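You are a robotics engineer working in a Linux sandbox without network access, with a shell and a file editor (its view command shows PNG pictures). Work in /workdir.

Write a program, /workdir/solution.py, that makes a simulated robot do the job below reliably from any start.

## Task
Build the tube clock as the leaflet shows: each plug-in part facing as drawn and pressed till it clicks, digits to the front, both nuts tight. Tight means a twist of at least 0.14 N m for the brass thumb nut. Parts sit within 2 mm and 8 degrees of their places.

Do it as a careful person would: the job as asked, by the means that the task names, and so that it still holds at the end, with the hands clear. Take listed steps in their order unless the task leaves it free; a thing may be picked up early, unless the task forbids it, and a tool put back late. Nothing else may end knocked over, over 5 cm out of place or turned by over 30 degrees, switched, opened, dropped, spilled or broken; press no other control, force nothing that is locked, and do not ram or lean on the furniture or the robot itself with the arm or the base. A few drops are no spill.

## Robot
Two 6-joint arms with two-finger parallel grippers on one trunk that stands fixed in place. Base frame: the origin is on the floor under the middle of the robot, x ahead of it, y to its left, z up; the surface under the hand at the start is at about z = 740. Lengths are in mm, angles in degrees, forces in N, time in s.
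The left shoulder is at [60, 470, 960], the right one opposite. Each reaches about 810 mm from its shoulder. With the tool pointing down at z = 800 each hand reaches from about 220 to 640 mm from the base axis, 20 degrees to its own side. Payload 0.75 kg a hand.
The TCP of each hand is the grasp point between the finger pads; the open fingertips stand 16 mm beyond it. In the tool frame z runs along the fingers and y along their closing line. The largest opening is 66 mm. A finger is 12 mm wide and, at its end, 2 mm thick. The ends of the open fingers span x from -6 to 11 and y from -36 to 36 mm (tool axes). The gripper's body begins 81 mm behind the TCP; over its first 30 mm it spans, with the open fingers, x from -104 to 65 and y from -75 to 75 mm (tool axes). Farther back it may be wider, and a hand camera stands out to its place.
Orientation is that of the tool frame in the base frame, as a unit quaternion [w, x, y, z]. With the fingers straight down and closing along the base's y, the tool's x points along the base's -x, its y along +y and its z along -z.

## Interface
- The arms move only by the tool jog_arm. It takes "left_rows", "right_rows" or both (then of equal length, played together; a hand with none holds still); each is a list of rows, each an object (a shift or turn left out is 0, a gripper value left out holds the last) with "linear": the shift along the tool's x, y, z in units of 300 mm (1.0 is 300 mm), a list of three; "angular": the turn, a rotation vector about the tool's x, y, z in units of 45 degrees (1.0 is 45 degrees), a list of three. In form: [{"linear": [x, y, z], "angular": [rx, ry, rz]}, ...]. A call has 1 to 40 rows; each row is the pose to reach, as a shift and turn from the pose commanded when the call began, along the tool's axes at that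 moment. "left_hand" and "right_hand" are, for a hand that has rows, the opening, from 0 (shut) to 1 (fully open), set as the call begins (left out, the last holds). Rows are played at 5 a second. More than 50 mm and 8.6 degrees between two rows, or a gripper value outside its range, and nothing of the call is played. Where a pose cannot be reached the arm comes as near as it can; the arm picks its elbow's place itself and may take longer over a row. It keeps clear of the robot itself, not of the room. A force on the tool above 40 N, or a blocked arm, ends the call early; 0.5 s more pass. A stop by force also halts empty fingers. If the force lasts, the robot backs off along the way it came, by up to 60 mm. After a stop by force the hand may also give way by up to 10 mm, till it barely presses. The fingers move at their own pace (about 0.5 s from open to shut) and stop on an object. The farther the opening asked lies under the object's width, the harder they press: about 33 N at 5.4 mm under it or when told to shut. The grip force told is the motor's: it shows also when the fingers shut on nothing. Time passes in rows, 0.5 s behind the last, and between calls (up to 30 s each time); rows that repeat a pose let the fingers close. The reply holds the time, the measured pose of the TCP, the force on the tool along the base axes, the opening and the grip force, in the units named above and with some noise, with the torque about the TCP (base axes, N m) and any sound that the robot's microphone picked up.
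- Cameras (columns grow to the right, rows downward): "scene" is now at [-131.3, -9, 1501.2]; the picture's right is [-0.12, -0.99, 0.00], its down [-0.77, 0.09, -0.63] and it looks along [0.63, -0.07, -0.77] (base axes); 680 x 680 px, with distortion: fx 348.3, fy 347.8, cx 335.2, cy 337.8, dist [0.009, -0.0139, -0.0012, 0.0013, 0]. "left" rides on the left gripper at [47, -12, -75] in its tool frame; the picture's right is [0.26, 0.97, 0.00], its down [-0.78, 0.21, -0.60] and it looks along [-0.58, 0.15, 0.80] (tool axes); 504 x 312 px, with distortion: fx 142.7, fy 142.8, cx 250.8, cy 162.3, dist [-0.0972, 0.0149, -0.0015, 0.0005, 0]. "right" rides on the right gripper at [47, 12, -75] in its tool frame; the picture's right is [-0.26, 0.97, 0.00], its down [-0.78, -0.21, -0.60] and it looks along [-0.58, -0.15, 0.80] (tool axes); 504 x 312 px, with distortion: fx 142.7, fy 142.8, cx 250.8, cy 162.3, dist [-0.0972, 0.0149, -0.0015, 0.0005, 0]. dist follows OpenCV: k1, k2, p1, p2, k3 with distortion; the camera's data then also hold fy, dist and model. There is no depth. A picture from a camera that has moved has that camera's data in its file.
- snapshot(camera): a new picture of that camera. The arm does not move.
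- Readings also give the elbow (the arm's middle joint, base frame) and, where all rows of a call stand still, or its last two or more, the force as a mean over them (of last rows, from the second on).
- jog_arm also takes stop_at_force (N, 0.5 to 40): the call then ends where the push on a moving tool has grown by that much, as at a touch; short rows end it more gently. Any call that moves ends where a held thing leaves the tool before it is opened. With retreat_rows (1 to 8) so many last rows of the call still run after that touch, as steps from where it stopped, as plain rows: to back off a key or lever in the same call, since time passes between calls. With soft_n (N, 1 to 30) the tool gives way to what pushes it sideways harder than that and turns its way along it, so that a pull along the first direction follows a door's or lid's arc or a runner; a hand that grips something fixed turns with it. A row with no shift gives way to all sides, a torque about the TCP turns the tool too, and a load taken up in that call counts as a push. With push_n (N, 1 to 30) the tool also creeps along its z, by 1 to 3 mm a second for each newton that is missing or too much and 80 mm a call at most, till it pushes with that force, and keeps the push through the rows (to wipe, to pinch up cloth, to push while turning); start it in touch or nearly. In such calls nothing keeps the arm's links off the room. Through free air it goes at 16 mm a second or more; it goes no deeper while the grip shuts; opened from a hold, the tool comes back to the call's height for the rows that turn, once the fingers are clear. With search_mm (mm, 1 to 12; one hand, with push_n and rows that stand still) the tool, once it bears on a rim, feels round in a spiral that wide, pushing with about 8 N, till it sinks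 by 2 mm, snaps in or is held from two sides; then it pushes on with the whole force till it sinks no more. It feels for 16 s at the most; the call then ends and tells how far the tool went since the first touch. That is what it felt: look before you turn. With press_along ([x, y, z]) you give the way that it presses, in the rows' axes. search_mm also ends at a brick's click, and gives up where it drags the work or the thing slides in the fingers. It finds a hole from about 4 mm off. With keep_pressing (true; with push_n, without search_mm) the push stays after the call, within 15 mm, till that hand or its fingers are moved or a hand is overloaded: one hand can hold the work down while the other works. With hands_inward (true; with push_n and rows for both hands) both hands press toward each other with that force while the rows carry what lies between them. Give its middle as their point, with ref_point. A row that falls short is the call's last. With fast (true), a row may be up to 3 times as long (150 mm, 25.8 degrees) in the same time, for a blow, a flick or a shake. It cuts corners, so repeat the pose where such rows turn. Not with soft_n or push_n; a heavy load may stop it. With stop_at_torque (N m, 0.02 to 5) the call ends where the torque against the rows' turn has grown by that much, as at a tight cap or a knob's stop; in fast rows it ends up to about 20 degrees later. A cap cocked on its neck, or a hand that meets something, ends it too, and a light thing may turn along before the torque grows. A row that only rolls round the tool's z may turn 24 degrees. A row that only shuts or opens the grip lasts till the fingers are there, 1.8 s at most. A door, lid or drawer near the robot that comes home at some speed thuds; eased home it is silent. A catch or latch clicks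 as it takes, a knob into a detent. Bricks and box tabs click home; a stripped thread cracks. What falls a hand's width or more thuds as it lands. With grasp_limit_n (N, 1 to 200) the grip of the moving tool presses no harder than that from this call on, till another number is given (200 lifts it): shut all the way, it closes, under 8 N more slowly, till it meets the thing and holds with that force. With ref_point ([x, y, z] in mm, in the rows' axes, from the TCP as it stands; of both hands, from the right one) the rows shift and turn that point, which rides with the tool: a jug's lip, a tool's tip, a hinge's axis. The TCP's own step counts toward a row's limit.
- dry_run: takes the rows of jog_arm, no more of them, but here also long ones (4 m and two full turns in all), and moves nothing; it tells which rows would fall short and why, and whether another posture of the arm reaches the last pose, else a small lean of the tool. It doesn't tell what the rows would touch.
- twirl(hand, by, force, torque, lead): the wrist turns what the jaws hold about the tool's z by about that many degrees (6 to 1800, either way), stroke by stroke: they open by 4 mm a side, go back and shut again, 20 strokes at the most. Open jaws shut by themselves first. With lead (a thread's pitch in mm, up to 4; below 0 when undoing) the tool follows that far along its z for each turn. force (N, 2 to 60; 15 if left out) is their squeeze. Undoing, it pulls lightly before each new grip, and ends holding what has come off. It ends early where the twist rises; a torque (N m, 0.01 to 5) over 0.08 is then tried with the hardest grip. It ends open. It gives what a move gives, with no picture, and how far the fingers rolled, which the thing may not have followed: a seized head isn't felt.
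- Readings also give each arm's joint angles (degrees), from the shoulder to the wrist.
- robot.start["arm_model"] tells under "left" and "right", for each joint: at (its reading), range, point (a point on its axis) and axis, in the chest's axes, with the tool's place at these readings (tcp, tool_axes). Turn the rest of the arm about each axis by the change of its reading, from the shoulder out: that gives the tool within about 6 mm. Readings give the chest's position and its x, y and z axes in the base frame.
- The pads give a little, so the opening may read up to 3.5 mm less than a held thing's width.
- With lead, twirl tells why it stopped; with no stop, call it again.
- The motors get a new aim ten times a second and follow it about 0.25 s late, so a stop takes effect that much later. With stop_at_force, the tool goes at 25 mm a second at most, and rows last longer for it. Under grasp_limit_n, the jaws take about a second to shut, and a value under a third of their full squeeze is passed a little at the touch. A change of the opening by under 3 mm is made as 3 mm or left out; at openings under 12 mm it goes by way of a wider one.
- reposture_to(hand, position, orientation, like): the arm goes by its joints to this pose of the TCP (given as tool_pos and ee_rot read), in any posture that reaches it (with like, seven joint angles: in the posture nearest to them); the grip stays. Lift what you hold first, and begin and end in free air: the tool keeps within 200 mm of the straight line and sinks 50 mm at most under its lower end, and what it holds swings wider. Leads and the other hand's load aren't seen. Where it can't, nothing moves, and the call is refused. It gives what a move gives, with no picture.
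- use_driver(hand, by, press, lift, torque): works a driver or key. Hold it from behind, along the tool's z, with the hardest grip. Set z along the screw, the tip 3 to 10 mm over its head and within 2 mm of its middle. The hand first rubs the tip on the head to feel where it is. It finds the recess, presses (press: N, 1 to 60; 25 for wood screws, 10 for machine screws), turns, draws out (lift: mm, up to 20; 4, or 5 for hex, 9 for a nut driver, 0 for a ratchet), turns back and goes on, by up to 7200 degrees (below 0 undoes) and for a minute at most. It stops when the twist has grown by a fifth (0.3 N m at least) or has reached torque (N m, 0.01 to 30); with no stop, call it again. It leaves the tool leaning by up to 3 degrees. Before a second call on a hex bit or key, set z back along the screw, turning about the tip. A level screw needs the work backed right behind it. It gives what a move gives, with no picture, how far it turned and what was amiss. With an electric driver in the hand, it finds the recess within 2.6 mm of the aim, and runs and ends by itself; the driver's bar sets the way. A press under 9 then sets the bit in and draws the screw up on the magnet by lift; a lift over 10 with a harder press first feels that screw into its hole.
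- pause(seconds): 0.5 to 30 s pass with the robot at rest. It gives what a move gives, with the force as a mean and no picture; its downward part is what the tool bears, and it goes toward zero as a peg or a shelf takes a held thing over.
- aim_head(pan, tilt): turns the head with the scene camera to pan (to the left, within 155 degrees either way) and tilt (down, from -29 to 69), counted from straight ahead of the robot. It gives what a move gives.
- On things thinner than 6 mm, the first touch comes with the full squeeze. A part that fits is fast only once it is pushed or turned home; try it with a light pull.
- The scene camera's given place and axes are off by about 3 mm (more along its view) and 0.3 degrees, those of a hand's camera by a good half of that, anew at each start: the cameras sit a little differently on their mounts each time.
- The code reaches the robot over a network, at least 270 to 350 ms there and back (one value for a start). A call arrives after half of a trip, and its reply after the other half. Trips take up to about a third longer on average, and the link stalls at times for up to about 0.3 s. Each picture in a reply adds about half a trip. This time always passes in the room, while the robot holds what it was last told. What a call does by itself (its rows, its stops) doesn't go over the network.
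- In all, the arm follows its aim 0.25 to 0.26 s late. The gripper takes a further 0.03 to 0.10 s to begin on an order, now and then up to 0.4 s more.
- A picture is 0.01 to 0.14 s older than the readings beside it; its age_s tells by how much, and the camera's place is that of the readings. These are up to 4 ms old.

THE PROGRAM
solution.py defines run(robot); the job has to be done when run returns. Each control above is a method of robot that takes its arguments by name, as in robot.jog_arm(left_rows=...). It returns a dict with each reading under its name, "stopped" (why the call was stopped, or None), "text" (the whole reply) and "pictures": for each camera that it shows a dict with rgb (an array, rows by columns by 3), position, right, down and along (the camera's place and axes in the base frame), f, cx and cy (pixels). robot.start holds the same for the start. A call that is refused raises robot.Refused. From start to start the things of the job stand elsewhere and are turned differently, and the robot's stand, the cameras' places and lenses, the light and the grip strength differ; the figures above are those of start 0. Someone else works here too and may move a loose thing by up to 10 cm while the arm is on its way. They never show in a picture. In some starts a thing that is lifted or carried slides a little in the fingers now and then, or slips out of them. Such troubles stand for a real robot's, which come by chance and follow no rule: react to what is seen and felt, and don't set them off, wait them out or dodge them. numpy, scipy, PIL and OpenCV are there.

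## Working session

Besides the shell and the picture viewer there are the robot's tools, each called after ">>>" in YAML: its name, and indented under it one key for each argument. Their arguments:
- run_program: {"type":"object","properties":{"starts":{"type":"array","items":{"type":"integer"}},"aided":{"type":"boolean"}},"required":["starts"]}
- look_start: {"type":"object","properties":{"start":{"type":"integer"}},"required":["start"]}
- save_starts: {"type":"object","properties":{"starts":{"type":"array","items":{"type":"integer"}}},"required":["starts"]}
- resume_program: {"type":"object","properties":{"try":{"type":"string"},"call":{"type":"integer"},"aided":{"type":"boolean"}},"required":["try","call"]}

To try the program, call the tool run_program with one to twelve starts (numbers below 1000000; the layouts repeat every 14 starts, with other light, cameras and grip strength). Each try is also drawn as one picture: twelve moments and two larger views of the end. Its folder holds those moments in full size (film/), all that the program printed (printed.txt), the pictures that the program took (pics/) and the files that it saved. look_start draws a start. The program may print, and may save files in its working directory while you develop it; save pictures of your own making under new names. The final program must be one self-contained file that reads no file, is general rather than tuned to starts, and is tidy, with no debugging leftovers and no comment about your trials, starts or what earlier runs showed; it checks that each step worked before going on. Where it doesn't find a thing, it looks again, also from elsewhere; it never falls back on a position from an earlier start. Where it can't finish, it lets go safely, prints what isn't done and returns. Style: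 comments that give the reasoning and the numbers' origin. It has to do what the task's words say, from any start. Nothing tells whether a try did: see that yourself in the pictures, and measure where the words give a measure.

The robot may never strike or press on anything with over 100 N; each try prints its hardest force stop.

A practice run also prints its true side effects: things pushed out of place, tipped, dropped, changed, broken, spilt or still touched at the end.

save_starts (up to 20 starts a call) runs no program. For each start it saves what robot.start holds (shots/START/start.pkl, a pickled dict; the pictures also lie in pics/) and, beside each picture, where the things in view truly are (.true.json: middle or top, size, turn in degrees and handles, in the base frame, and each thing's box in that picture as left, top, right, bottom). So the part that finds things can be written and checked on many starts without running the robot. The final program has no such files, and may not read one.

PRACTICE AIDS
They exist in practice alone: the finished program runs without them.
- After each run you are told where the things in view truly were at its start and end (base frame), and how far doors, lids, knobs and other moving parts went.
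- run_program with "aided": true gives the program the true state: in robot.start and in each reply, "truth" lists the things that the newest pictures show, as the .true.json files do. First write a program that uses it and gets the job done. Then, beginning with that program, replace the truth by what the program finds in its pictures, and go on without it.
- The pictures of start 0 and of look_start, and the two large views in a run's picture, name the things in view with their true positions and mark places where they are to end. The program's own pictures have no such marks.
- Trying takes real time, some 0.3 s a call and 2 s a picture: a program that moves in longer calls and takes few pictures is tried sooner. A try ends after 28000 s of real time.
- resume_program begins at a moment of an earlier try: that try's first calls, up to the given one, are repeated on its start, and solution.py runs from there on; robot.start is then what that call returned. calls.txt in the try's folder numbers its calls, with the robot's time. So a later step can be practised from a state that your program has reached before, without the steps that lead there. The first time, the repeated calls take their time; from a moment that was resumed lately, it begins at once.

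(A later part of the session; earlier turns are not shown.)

```bash
cd /workdir && wc -l src/*.py dev/*.py && cat dev/build.sh && cat dev/g.py && cat src/10_geom.py src/20_vision.py
```

```text
    76 src/10_geom.py
   373 src/20_vision.py
   106 src/30_things.py
   156 src/40_look.py
   254 src/50_arm.py
    75 src/55_room.py
    52 src/60_calib.py
   144 src/70_bench.py
    99 src/75_plan.py
   262 src/80_job.py
   330 src/85_steps.py
    30 src/90_run.py
     8 dev/b1.py
    18 dev/b2.py
    14 dev/b3.py
    34 dev/b4.py
    12 dev/ba1.py
    37 dev/ba2.py
    24 dev/ba3.py
    35 dev/ba4.py
    37 dev/basefit.py
    26 dev/basefit2.py
    12 dev/basefit3.py
    32 dev/basefit4.py
    47 dev/common.py
    19 dev/det.py
    17 dev/e1.py
    23 dev/e10.py
    19 dev/e11.py
    22 dev/e12.py
    16 dev/e13.py
    14 dev/e14.py
    23 dev/e15.py
    34 dev/e16.py
    19 dev/e17.py
    17 dev/e2.py
    13 dev/e3.py
    24 dev/e4.py
    35 dev/e5.py
    18 dev/e6.py
    39 dev/e7.py
    21 dev/e8.py
    16 dev/e9.py
    35 dev/fingers.py
    72 dev/fingers2.py
    50 dev/fingers3.py
   121 dev/g.py
    25 dev/gam.py
    18 dev/gam2.py
     9 dev/gr.py
    10 dev/gr2.py
   119 dev/h.py
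    17 dev/j1.py
    14 dev/j2.py
    14 dev/j3.py
    18 dev/j4.py
    22 dev/k1.py
    10 dev/kin1.py
    44 dev/kin2.py
    17 dev/kin3.py
    22 dev/lay.py
    59 dev/lib0.py
    25 dev/mv.py
    23 dev/mv2.py
    11 dev/ov.py
    31 dev/parts.py
    13 dev/pl.py
    19 dev/pl2.py
    29 dev/pln.py
     8 dev/prof.py
    13 dev/q1.py
    23 dev/q2.py
     7 dev/q3.py
    10 dev/q4.py
     7 dev/q5.py
    14 dev/r1.py
    25 dev/shape.py
    11 dev/show.py
    14 dev/sv.py
    20 dev/t1.py
    26 dev/tube.py
    29 dev/tube2.py
    30 dev/tube3.py
    27 dev/view.py
    18 dev/x.py
  3811 total
#!/bin/bash
cd /workdir; cat src/[0-9]*.py "$@" > solution.py

# ---- dev harness
import pickle, os, sys, types, atexit, traceback, glob, copyreg
np.set_printoptions(suppress=True,precision=1,linewidth=200)
_out=open('out.txt','w'); _T0=time.process_time()
def _f(x):
    if isinstance(x,(float,np.floating)): return round(float(x),2)
    if isinstance(x,np.ndarray): return '['+' '.join(f'{v:.1f}' for v in x.ravel())+']'
    return x
def say(*a): print(*map(_f,a),file=_out,flush=True)
GRIPF={}; SHOTS=[]; MOVES=[]; TRUTH={}; NCALL=[0]; JOB=[None]
NAMES={'base':'clock base','plate':'gold cover plate','rack':'tube rack','chip':'controller chip','red module':'red power module','blue module':'blue timer module','buzzer':'round buzzer','sleeve':'black sleeve','nut':'brass thumb nut','tube':'digit tube'}
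_call=Link.call
def _logged(self,name,**kw):
    r=_call(self,name,**kw); NCALL[0]+=1
    if r.get('truth'): TRUTH['last']=r['truth']['things'] if isinstance(r['truth'],dict) else r['truth']
    GRIPF.update({s:r[s+'_grip_force'] for s in ('left','right') if s+'_grip_force' in r})
    if r.get('heard'): say('   HEARD',r['heard'],NCALL[0])
    extra=[l for l in r['text'].split('\n') if l.split(':')[0] not in r and 'joints allow' not in l and l.strip()]
    if name!='snapshot' and (extra or r['stopped'] or 'push_n' in kw): say('   call',NCALL[0],str(r['stopped'])[:90],str(extra)[:200] if extra else '',*[r[k] for k in r if 'since the first' in k])
    if name=='snapshot' and kw['camera']=='scene': SHOTS.append(dict(tag='scene',side='scene',picture={k:v for k,v in r['pictures']['scene'].items() if k!='rgb'},call=NCALL[0],truth=TRUTH.get('last')))
    return r
Link.call=_logged
_look=Arm.look
def _look2(self):
    s=_look(self)
    SHOTS.append(dict(tag=sys._getframe(1).f_code.co_name,side=self.side,camera=s.camera,joints=self.joints.copy(),opening=self.opening,mount=self.mount.copy(),blur=self.lens.blur,call=NCALL[0],truth=TRUTH.get('last'),held=self.held and (self.held.kind.name,self.hold.copy()),base=JOB[0].bench.base))
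    return s
Arm.look=_look2
_learn=Arm.learn
def _learn2(self,short,way,travel):
    MOVES.append((self.side,NCALL[0],self.joints.copy(),short.copy(),way.copy(),travel,self.sag.copy(),self.slack.copy(),self.opening,self.held and self.held.kind.name)); _learn(self,short,way,travel)
Arm.learn=_learn2
LAST={}
_fit=fit
def fit(*a,**k):
    m=_fit(*a,**k); LAST['m']=m; return m
def vs(name,F):
    c=[t for t in TRUTH.get('last') or [] if t['name']==NAMES[name]]
    if not c: return ''
    h=KINDS[name].size[-1] if name!='base' else 49; mid=carry(F,(0,0,h/2)); t=min(c,key=lambda t:norm(mid-t['centre']))
    d=mid-t['centre']; d[2]=mid[2]-sum(t['foot_top_z'])/2
    return f"err {_f(d)}"+('' if KINDS[name].round else f" {wrap(yaw_of(F)-t['yaw'],180 if name=='rack' else 360):.1f}")+(f" tilt {t['tilt']}" if t.get('tilt') else '')
def hook(cls,name,after=None,before=None):
    f=getattr(cls,name)
    def g(*a,**k):
        c=before(*a,**k) if before else None
        r=f(*a,**k)
        if after: after(r,c,*a,**k)
        return r
    setattr(cls,name,g)
def n_(): return f"#{len(SHOTS)-1}"
hook(Handling,'see_base',lambda r,c,j,arm,shot: VERB and say('   base',n_(),LAST['m'].score,LAST['m'].shown,'moved',gap(j.bench.base,c)[[0,1,2,5]],vs('base',j.bench.base)),lambda j,arm,shot:j.bench.base)
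hook(Handling,'see_loose',lambda r,c,j,arm,t,s: say('   loose',n_(),t.kind.name,LAST['m'].score,LAST['m'].shown,'moved',gap(t.frame,c)[[0,1,5]],vs(t.kind.name,t.frame)),lambda j,arm,t,s:t.frame)
hook(Handling,'see_held',lambda r,c,j,arm,shot: say('   held',n_(),r,'moved',gap(arm.hold,c),vs(arm.held.kind.name,arm.tool@arm.hold)),lambda j,arm,shot:arm.hold)
hook(Handling,'survey',lambda r,c,j: say('survey',n_(),'base',vs('base',j.bench.base),'|'.join(t.kind.name[:4]+' '+(vs(t.kind.name,t.frame) or _f(t.frame[:2,3])) for t in j.bench.loose if t.kind.name!='tube'),'rack',j.bench.rack is not None and vs('rack',j.bench.rack)))
hook(Handling,'take',lambda r,c,j,t,*a,**k: r and say('  took',t.kind.name,'open',r[0].opening,'grip',GRIPF[r[0].side],'hold',r[0].hold[:3,3],'call',NCALL[0]))
hook(Job,'line_up',lambda r,c,j,arm,seat,h: say('  lined',j.relative(arm,seat)+Z.tolist().__add__([0,0,0])*np.array(seat[2,3]-h)))
hook(Job,'face_tube',lambda r,c,j,t: say('  face',n_(),LAST['m'].score,vs('tube',t.frame)))
hook(Arm,'press',lambda r,c,arm,F,*a,**k: say('   press',-F[2],'F',arm.force,'moved',gap(arm.tool,c)[:3],arm.held and 'z %.1f'%((inv(JOB[0].bench.base)@arm.tool@arm.hold)[2,3])),lambda arm,*a,**k:arm.tool)
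_play=Arm.play
def _play2(self,*a,**k):
    r=_play(self,*a,**k)
    if sys._getframe(1).f_code.co_name=='tighten': say('   T',self.torque[2],'spin',self.joints[5],'lag',self.order[5]-self.joints[5],'F',self.force,'other T',JOB[0].other(self).torque[2],JOB[0].other(self).force)
    return r
Arm.play=_play2
hook(Job,'see_rack',lambda r,c,j,shot: say('   rack',n_(),LAST['m'].score,LAST['m'].shown,vs('rack',j.bench.rack),'z',j.bench.rack[2,3]-740))
hook(Handling,'learn_arm',lambda r,c,j,arm,v: say('learn',arm.side,len(arm.views),'blur',arm.lens.blur,'mount',arm.mount[:3,3]-arm.told_mount[:3,3],'off',arm.offsets,'stand',arm.stand,vs('base',j.bench.base)))
hook(Job,'see_mounted',lambda r,c,j,arm,t: say('  mounted',n_(),t.kind.name,r[0],gap(r[1],t.frame),'true',vs(t.kind.name,j.bench.base@t.frame)))
hook(Job,'enter',lambda r,c,j,arm,seat,mouth,*a: say('  enter',r,'foot',j.foot(arm)-mouth,j.relative(arm,seat)[[0,1,3,4,5]],vs(arm.held.kind.name,arm.tool@arm.hold)))
hook(Handling,'feel_table',lambda r,c,j,arm,t,g: say('   table',arm.side,t.frame[2,3]-c[2,3],'F',arm.force,'miss',gap(arm.tool,t.frame@g.tool)[:3],vs(t.kind.name,t.frame)),lambda j,arm,t,g:t.frame)
hook(Handling,'see_gripped',lambda r,c,j,arm: say('   gripped',n_(),LAST['m'].score,'moved',gap(arm.hold,c),'tip',carry(inv(arm.hold),PAD)[:,2].min(),vs(arm.held.kind.name,arm.tool@arm.hold)),lambda j,arm:arm.hold)
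hook(Job,'grip_nut',lambda r,c,j,*a: say('  nut open',r.opening,[(t['foot_top_z'][0],t['yaw']) for t in TRUTH.get('last') or [] if 'nut' in t['name']]))
_recover=recover
def recover(job):
    say('== recover call',NCALL[0],'last shot',n_(),'last score',LAST['m'].score); say(*[l.strip()[19:] for l in EXC[-1].split('\n') if 'File' in l and not l.endswith('in g')][-5:]); save(job); _recover(job)
EXC=['']
def _ti(self,*a): Exception.__init__(self,*a); EXC.append(''.join(traceback.format_stack()[:-1]))
Trouble.__init__=_ti
hook(Job,'prepare',None,lambda j:save(j))
_plan=plan
def plan(arms,thing,*a,**k):
    r=_plan(arms,thing,*a,**k)
    say('  plan',thing.kind.name,thing.frame[:2,3],yaw_of(thing.frame),*(['none'] if r is None else [r[0].side,'lean %.0f roll %.0f'%tuple(-np.degrees(np.arcsin(r[1].tool[2,:2]))),'w',r[1].width,'to',r[2][:2,3],'leeway',r[0].leeway(thing.frame@r[1].tool),r[0].leeway(r[2]@r[1].tool)])); return r
_print=print
def print(*a,**k):
    _print(*a,**k)
    if 'file' not in k: _print('>>',*a,'call',NCALL[0],'cpu',round(time.process_time()-_T0),file=_out,flush=True)
VERB=True
def dump(): pickle.dump(SHOTS,open('log.pkl','wb')); pickle.dump(MOVES,open('moves.pkl','wb'))
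class _P(pickle.Pickler):
    def persistent_id(self,o):
        if isinstance(o,Kind): return ('kind',o.name)
        if isinstance(o,Lens): return ('lens',[k for k,v in self.lenses.items() if v is o][0],o.blur)
        if o is self.robot: return ('robot',)
def save(job):
    dump()
    with open(f'state{NCALL[0]}.pkl','wb') as f:
        p=_P(f); p.robot=job.link.robot; p.lenses={a.side:a.lens for a in job.arms}|{'scene':job.bench.lens}; p.dump(job)
    if not os.path.exists('lenses.pkl'): pickle.dump({k:dict(rgb=np.zeros((v.height,v.width),bool),f=v.focus[0],fy=v.focus[1],cx=v.middle[0],cy=v.middle[1],dist=v.dist) for k,v in p.lenses.items()},open('lenses.pkl','wb'))
def restore(robot,run,call):
    d=glob.glob(f'/workdir/runs/{run}*/state{call}.pkl')[0]; L=pickle.load(open(os.path.dirname(d)+'/lenses.pkl','rb'))
    class U(pickle.Unpickler):
        def persistent_load(self,i):
            if i[0]=='kind': return KINDS[i[1]]
            if i[0]=='robot': return robot
            l=Lens(L[i[1]]); l.blur=i[2]; return l
    NCALL[0]=call; return U(open(d,'rb')).load()
hook(Job,'mount',None,lambda j,name:(say('==',name,'call',NCALL[0]),save(j)))
hook(Job,'tighten',None,lambda j,*a:(say('== tighten call',NCALL[0]),save(j)))
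hook(Job,'place_base',None,lambda j,*a:(say('== place_base call',NCALL[0]),save(j)))
_m=types.ModuleType('sol'); sys.modules['sol']=_m
for _k,_v in list(globals().items()):
    if isinstance(_v,type) and _v.__module__==__name__: _v.__module__='sol'; setattr(_m,_k,_v)
def run(robot):
    job=JOB[0]=restore(robot,*RESUME) if RESUME else Job(robot)
    try: main(job)
    except Exception: say(*[l for l in traceback.format_exc().split('\n') if 'File' in l and not l.endswith('in g')][-5:],traceback.format_exc().split('\n')[-2]); _print('FAILED')
    finally: dump()
RESUME=None
def main(job): finish(job)
import time

import cv2
import numpy as np
from scipy.ndimage import map_coordinates
from scipy.optimize import least_squares
from scipy.spatial.transform import Rotation

# ----------------------------------------------------------------------------
# Poses.  A pose is a 4 x 4 matrix; lengths are in mm, angles in degrees.
# ----------------------------------------------------------------------------

X, Y, Z = np.eye(3)


def turn(vector):
    """The 3 x 3 matrix of a rotation vector."""
    return cv2.Rodrigues(np.radians(np.asarray(vector, float)))[0]


def turn_of(matrix):
    """The rotation vector of a rotation matrix or a pose."""
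    return Rotation.from_matrix(matrix[:3, :3]).as_rotvec(degrees=True)


def pose(place=(0, 0, 0), axes=None):
    out = np.eye(4)
    out[:3, 3] = place
    if axes is not None:
        out[:3, :3] = axes[:3, :3]
    return out


def level(x, y, z, yaw=0.0):
    """The pose of a thing that stands upright."""
    return pose((x, y, z), turn(Z * yaw))


def inv(frame):
    return pose(-frame[:3, :3].T @ frame[:3, 3], frame[:3, :3].T)


def carry(frame, points):
    """Points given in a frame, as seen from outside of it."""
    return np.asarray(points, float) @ frame[:3, :3].T + frame[:3, 3]


def shifted(frame, by):
    return pose(frame[:3, 3] + by, frame)


def nudged(frame, step):
    """A frame shifted by step[:3] and turned about its origin by step[3:]."""
    return pose(frame[:3, 3] + step[:3], turn(step[3:]) @ frame[:3, :3])


def gap(frame, other):
    """The step that takes other to frame."""
    return np.r_[frame[:3, 3] - other[:3, 3], turn_of(frame[:3, :3] @ other[:3, :3].T)]


def yaw_of(frame):
    return np.degrees(np.arctan2(frame[1, 0] - frame[0, 1], frame[0, 0] + frame[1, 1]))


def tilt_of(frame):
    return np.degrees(np.arccos(np.clip(frame[2, 2], -1, 1)))


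def wrap(angle, period=360.0):
    return (angle + period / 2) % period - period / 2


def norm(vector):
    return float(np.linalg.norm(vector))


# ----------------------------------------------------------------------------
# Seeing.  A thing is measured by drawing its model as the camera would see it
# and moving the model until drawing and picture agree.
# ----------------------------------------------------------------------------

# Four rays a pixel, on a turned grid so that edges fall in quarter-pixel steps.
SUB_PIXELS = np.array([(-1, -3), (3, -1), (1, 3), (-3, 1)]) / 8.0
FAR = np.float32(1e6)
SHEEN = 6


def blur(image, sigma):
    if sigma <= 0:
        return image
    return cv2.GaussianBlur(image, (0, 0), sigma, borderType=cv2.BORDER_REPLICATE).reshape(image.shape)


def grow(mask, pixels):
    disc = cv2.getStructuringElement(cv2.MORPH_ELLIPSE, (2 * pixels + 1, 2 * pixels + 1))
    return cv2.dilate(mask.astype(np.uint8), disc) > 0


class Lens:
    """A camera's pixels and their rays, with OpenCV's distortion model."""

    def __init__(self, picture):
        self.height, self.width = picture["rgb"].shape[:2]
        self.focus = np.array([picture["f"], picture.get("fy", picture["f"])])
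        self.middle = np.array([picture["cx"], picture["cy"]])
        self.dist = np.array(picture.get("dist", np.zeros(5)), float)
        grid = np.stack(np.meshgrid(np.arange(self.width), np.arange(self.height)), -1)
        rays = self.rays(grid)[..., :2]
        by_row, by_column = np.gradient(rays, axis=(0, 1))
        slope = np.stack([by_column, by_row], -1)
        self.flat = rays.astype(np.float32)
        self.sub = np.stack([rays + slope @ offset for offset in SUB_PIXELS]).astype(np.float32)
        self.stretch = np.linalg.inv(slope).astype(np.float32)
        self.blur = 0.8
        self.widest = 1.3 * np.linalg.norm(rays, axis=-1).max()

    def bend(self, flat):
        k1, k2, p1, p2, k3 = self.dist
        x, y = flat[..., 0], flat[..., 1]
        r2 = x * x + y * y
        scale = 1 + r2 * (k1 + r2 * (k2 + r2 * k3))
        return np.stack([x * scale + 2 * p1 * x * y + p2 * (r2 + 2 * x * x),
                         y * scale + 2 * p2 * x * y + p1 * (r2 + 2 * y * y)], -1)

    def rays(self, pixels):
        wanted = (np.asarray(pixels, float) - self.middle) / self.focus
        flat = wanted.copy()
        for _ in range(25):
            flat -= 0.8 * (self.bend(flat) - wanted)
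        return np.concatenate([flat, np.ones_like(flat[..., :1])], -1)
< truncated lines 342-358 >
... half width).

    top, side and inner name its paints; faces with the same name share one colour.
    A lying one has y and z swapped.
    """

    def __init__(self, outline, low, high, top, side=None, holes=(), inner=None, lying=False):
        self.outline, self.low, self.high, self.holes = outline, low, high, holes
        self.order = [0, 2, 1] if lying else [0, 1, 2]
        self.top, self.side = top, side or top
        self.inner = inner or self.side
        x, y, a, b = *outline[:3], outline[-1]
        if len(outline) == 3:
            rim = [(1.083 * np.cos(t), 1.083 * np.sin(t)) for t in np.arange(8) * np.pi / 4]
        else:
            rim = [(i, j) for i in (-1, -0.5, 0, 0.5, 1) for j in (-1, 1)]
        self.corners = np.array([(x + a * i, y + b * j, z) for i, j in rim for z in (low, high)])[:, self.order]

    def moved(self, *by):
        x, y, z = np.take(by, self.order)

        def shift(shape):
            return (shape[0] + x, shape[1] + y) + tuple(shape[2:])
        return Solid(shift(self.outline), self.low + z, self.high + z, self.top, self.side,
                     [shift(hole) for hole in self.holes], self.inner, self.order[1] == 2)


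def crossing(shape, eye, dx, dy):
    """Where rays enter and leave an upright outline, and whether they do so through its ends."""
    ex, ey = np.float32(eye[0] - shape[0]), np.float32(eye[1] - shape[1])
    if len(shape) == 3:
        square = dx * dx + dy * dy
        middle = -(ex * dx + ey * dy) / square
        rest = np.float32(shape[2] ** 2) * square - (ex * dy - ey * dx) ** 2
        half = np.sqrt(np.maximum(rest, 0)) / square
        return np.where(rest > 0, middle - half, FAR), middle + half, False, False
    mid_x, mid_y = -ex / dx, -ey / dy
    half_x, half_y = np.float32(shape[2]) / np.abs(dx), np.float32(shape[3]) / np.abs(dy)
    in_x, in_y, out_x, out_y = mid_x - half_x, mid_y - half_y, mid_x + half_x, mid_y + half_y
    return np.maximum(in_x, in_y), np.minimum(out_x, out_y), in_x > in_y, out_x < out_y


def draw(solids, seen, lens, window):
    """Casts rays at solids whose pose in the camera's frame is seen.

    Gives each ray's face number (0: none) and depth, and the faces as (paint, kind).
    """
    left, top, right, bottom = window
    flat = lens.sub[:, top:bottom, left:right]
    axes = seen[:3, :3].astype(np.float32)
    rays = [flat[..., 0] * axes[0, k] + flat[..., 1] * axes[1, k] + axes[2, k] for k in range(3)]
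    for ray in rays:
        ray[np.abs(ray) < 1e-6] = 1e-6
    depth = np.full(flat.shape[:3], FAR, np.float32)
    label = np.zeros(flat.shape[:3], np.int32)
    faces = {None: 0}

    def face(paint, kind):
        return faces.setdefault((paint, kind), len(faces))

    def wall(paint, kind, ends):
        if ends is False:
            return face(paint, kind)
        return np.where(ends, face(paint, kind + " end"), face(paint, kind))

    for solid in solids:
        a, b, c, d = lens.window(carry(seen, solid.corners), 2)
        part = np.s_[:, max(b - top, 0):max(d - top, 0), max(a - left, 0):max(c - left, 0)]
        dx, dy, dz = (rays[k][part] for k in solid.order)
        eye = inv(seen)[solid.order, 3]
        if not dx.size:
            continue
        upper, lower = np.float32(solid.high - eye[2]) / dz, np.float32(solid.low - eye[2]) / dz
        lid, floor = np.minimum(upper, lower), np.maximum(upper, lower)
        enter, leave, ends, _ = crossing(solid.outline, eye, dx, dy)
        hit = np.maximum(lid, enter)
        what = np.where(lid >= enter, face(solid.top, "top"), wall(solid.side, "side", ends))
        for hole in solid.holes:
            enter, beyond, _, ends = crossing(hole, eye, dx, dy)
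            inside = (enter < hit) & (hit < beyond)
            hit = np.where(inside, beyond, hit)
            what = np.where(inside, wall(solid.inner, "inner", ends), what)
        nearer = (hit > 0) & (hit <= np.minimum(floor, leave)) & (hit < depth[part])
        np.copyto(depth[part], hit, where=nearer)
        np.copyto(label[part], what, where=nearer)
    return label, depth, list(faces)[1:]


def corners_of(solids):
    return np.concatenate([solid.corners for solid in solids])


def nominal(faces):
    """The faces' colours under even light; walls get a good half of what tops get."""
    return np.array([np.multiply(PAINTS[paint], 1.0 if kind == "top" else 0.55) for paint, kind in faces],
                    np.float32).reshape(-1, 3)


class Shot:
    """A picture, the pose of its camera and the pixels that show something else than the work."""

    def __init__(self, rgb, lens, camera, hidden=None):
        self.image = np.asarray(rgb, np.float32)
        self.lens, self.camera = lens, camera
        self.hidden = np.zeros(self.image.shape[:2], bool) if hidden is None else hidden
        self.kept = {}

    def pixels(self, points):
        return self.lens.pixels(carry(inv(self.camera), points))

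    def on_level(self, pixels, height):
        """The points at that height that show in these pixels."""
        rays = self.lens.rays(pixels) @ self.camera[:3, :3].T
        return self.camera[:3, 3] + rays * (height - self.camera[2, 3]) / rays[..., 2:]

    def cover(self, solids, frame, margin=2):
        """The pixels that solids at this pose would fill."""
        seen = inv(self.camera) @ frame
        left, top, right, bottom = window = self.lens.window(carry(seen, corners_of(solids)), 2)
        mask = np.zeros_like(self.hidden)
        mask[top:bottom, left:right] = draw(solids, seen, self.lens, window)[0].any(0)
        return grow(mask, margin)

    def without(self, mask):
        return Shot(self.image, self.lens, self.camera, self.hidden | mask)

    def usual_colour(self, window):
        left, top, right, bottom = window
        return np.median(self.image[top:bottom:2, left:right:2].reshape(-1, 3), 0)

    def detail(self, soft):
        """The picture without its slow changes, and the square of that."""
        if soft not in self.kept:
            free = (~self.hidden).astype(np.float32)
            image = Match.spread(self.image, free, soft + 0.1)
            image = (image - Match.spread(image, free, 4 + soft)) * free[..., None]
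            self.kept[soft] = image, (image ** 2).sum(-1)
        return self.kept[soft]

    def contrast(self, size, soft):
        """The free pixels, the table with things of that size wiped off it, what was wiped off, and their products."""
        width = 2 * int(1.6 * 2 ** np.ceil(np.log2(max(size, 8)))) + 1
        if (width, soft) not in self.kept:
            free = (~self.hidden).astype(np.float32)
            filled = np.where(self.hidden[..., None], Match.spread(self.image, free, width / 6, True), self.image)
            ground = cv2.medianBlur(np.clip(filled, 0, 255).astype(np.uint8), width) * free[..., None]
            rest = Match.spread(self.image, free, soft) * free[..., None] - ground
            self.kept[width, soft] = free, ground, rest, [(a * b).sum(-1) for a, b in (
                (rest, rest), (rest, ground), (ground, ground))]
        return self.kept[width, soft]


class Match:
    """A model at one pose, laid over a picture that is softened by soft pixels."""

    def __init__(self, shot, solids, frame, soft=0.0, window=None, stiff=3.0):
        self.frame, self.shot = frame, shot
        self.seen = inv(shot.camera) @ frame
        self.window = window or shot.lens.window(carry(self.seen, corners_of(solids)), 5 + 2.5 * soft)
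        left, top, right, bottom = self.window
        self.part = np.s_[top:bottom, left:right]
        self.score = self.shown = self.area = 0.0
        if min(right - left, bottom - top) < 6:
            return
        label, self.depth, self.faces = draw(solids, self.seen, shot.lens, self.window)
        size, count = label.shape[1:], len(self.faces) + 1
        slots = np.arange(size[0] * size[1]).reshape(size) * count
        shares = np.bincount((slots + label).ravel(), minlength=slots.size * count).astype(np.float32)
        self.sigma = float(np.hypot(shot.lens.blur, soft))
        self.shares = shares = blur(shares.reshape(*size, count) / len(SUB_PIXELS), self.sigma)
        free = (~shot.hidden[self.part]).astype(np.float32)
        self.body = 1 - shares[..., 0]
        self.area = float((self.body * free).sum())
        if self.area < 8:
            return
        self.shown = self.area / float(self.body.sum())
        self.image = self.spread(shot.image[self.part], free, soft)
        # What lies behind the thing is taken to go on from around it.
        around = free * (self.body < 0.04)
        self.ground = self.spread(self.image, around, 1.5 + soft, always=True)
        self.weight = free * (blur(self.body, 1.0 + 0.5 * soft) > 0.02)
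        self.paint(stiff)

    @staticmethod
    def spread(image, known, sigma, always=False):
        """A blur that draws on the known pixels alone; with always it fills the whole window."""
        if sigma <= 0:
            return image
        stack = np.dstack([image * known[..., None], known])
        sums = blur(stack, sigma)
        if always:
            sums += 0.01 * blur(stack, 2.5 * sigma) + 1e-4 * stack.mean((0, 1))
        return sums[..., :3] / np.maximum(sums[..., 3:], 1e-9)

    def paint(self, stiff):
        """Light differs from face to face, so each gets the colour that fits best; stiff pixels' worth
        of its nominal colour keeps the small ones sensible."""
        used = self.weight > 0
        shares = self.shares[used][:, 1:]
        rest = (self.image - self.shares[..., :1] * self.ground)[used]
        expected = nominal(self.faces)
        plain = shares @ expected
        self.gain = (plain * rest).sum() / max((plain * plain).sum(), 1e-6)
        self.colours = np.linalg.solve(shares.T @ shares + stiff * np.eye(len(expected)),
                                       shares.T @ rest + stiff * self.gain * expected).astype(np.float32)
        self.own = self.shares[..., 1:] @ self.colours
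        # Sheen and shadow change the colours slowly across a face.
        lit = (self.image - self.shares[..., :1] * self.ground) * self.own * self.weight[..., None]
        sums = blur(np.dstack([lit, self.own ** 2 * self.weight[..., None]]), SHEEN * self.sigma)
        self.own *= (sums[..., :3] + 20) / (sums[..., 3:] + 20)
        self.drawn = self.own + self.shares[..., :1] * self.ground
        self.error = self.edges(self.image - self.drawn)
        # The score is the share of the picture's edges that the drawing explains.
        left_over = (self.error ** 2).sum(-1)[used].sum()
        self.score = 1 - float(left_over / max((self.edges(self.image) ** 2).sum(-1)[used].sum(), 1e-6))

    def edges(self, image):
        """Takes out slow changes, such as shadows and sheen."""
        known = self.weight[..., None]
        sigma = 2.5 * self.sigma
        return (image - blur(image * known, sigma) / np.maximum(blur(known, sigma), 1e-4)) * known

    def equations(self):
        """The normal equations for a step of the pose (mm and degrees, in the camera's outer frame)."""
        lens, camera = self.shot.lens, self.shot.camera
        reach = int(2 * self.sigma + 1.5)
        depth = self.depth.min(0)
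        nearby = cv2.erode(depth, np.ones((2 * reach + 1, 2 * reach + 1), np.uint8))
        depth = np.where(depth < FAR, cv2.erode(depth, np.ones((3, 3), np.uint8)), nearby)
        used = (self.weight > 0) & (depth < FAR)
        slopes = []
        for axis in (1, 0):
            slope = np.gradient(self.own, axis=axis) - self.ground * np.gradient(self.body, axis=axis)[..., None]
            slopes.append(self.edges(slope)[used])
        flat, depth = lens.flat[self.part][used], depth[used]
        across = np.zeros((len(flat), 2, 3), np.float32)
        across[:, 0, 0] = across[:, 1, 1] = 1
        across[:, :, 2] = -flat
        per_mm = (lens.stretch[self.part][used] @ across / depth[:, None, None]) @ camera[:3, :3].T
        arms = carry(camera, np.c_[flat, np.ones(len(flat))] * depth[:, None]) - self.frame[:3, 3]
        flow = np.concatenate([per_mm, np.radians(np.cross(arms[:, None], per_mm))], -1)
        rows = -np.stack(slopes, -1) @ flow
        error = self.error[used]
        # Errors well above the usual ones come from things that the model lacks, and count less.
        size = blur((self.error ** 2).sum(-1), 1.0)[used] / 3
        usual = max(float(np.median(size)), 2.0)
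        weight = 1 / (usual + 0.25 * size) / (4 * np.pi * self.sigma ** 2)
        weighted = (rows * weight[:, None, None]).reshape(-1, 6)
        return weighted.T @ rows.reshape(-1, 6), weighted.T @ error.ravel()


def score_of(match):
    return match.score


def first_of(entry):
    return entry[0]


def model_error(solids, frame, camera):
    """The covariance that a pose has at the least, as a model's edges are only right to some 0.3 mm.

    That much of its size goes into its distance and its turn in the picture, and more into its slant.
    """
    corners = carry(frame, corners_of(solids))
    middle = (corners.min(0) + corners.max(0)) / 2
    share = 0.3 / np.sqrt(((corners - middle) ** 2).sum(1).mean())
    sight = middle - camera[:3, 3]
    along = sight / norm(sight)
    across = np.linalg.svd(along[None])[2][1:]
    modes = [np.r_[sight, 0, 0, 0]] + [np.r_[np.cross(axis, frame[:3, 3] - middle), np.degrees(axis)]
                                       for axis in (along, *2 * across)]
    return share ** 2 * np.transpose(modes) @ np.array(modes)


def fit(shot, solids, frame, doubt, softs=(2.0, 0.7, 0.0), prior=None, rounds=4, judged=1.2):
    """Moves solids from frame to where the picture shows them.

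    doubt tells by how many mm and degrees the prior pose may be off.  The answer is a Match with the
    pose's information matrix as sure.  It is scored in a picture so soft that lettering does not count.
    """
    prior = frame if prior is None else prior
    pull = np.diag(1 / np.square(np.asarray(doubt, float)))
    sure, floor = pull, model_error(solids, frame, shot.camera)
    for soft in softs:
        for _ in range(rounds):
            # Far from the answer, free colours would soak up the misfit that has to move the model.
            match = Match(shot, solids, frame, soft, stiff=3 + 100 * soft ** 2)
            if not match.shown:
                break
            information, urge = match.equations()
            trust = np.linalg.inv(np.eye(6) + information @ floor)
            sure = pull + trust @ information
            step = np.linalg.solve(sure, trust @ urge - pull @ gap(frame, prior))
            before = shot.pixels(carry(frame, solids[0].corners))
            moved = np.median(np.linalg.norm(shot.pixels(carry(nudged(frame, step), solids[0].corners)) - before, axis=-1))
            frame = nudged(frame, step * min(1, (1.5 + 1.5 * soft) / max(moved, 1e-6)))
            if moved < 0.06 + 0.1 * soft:
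                break
    match = Match(shot, solids, frame, judged)
    match.sure = sure
    return match
```

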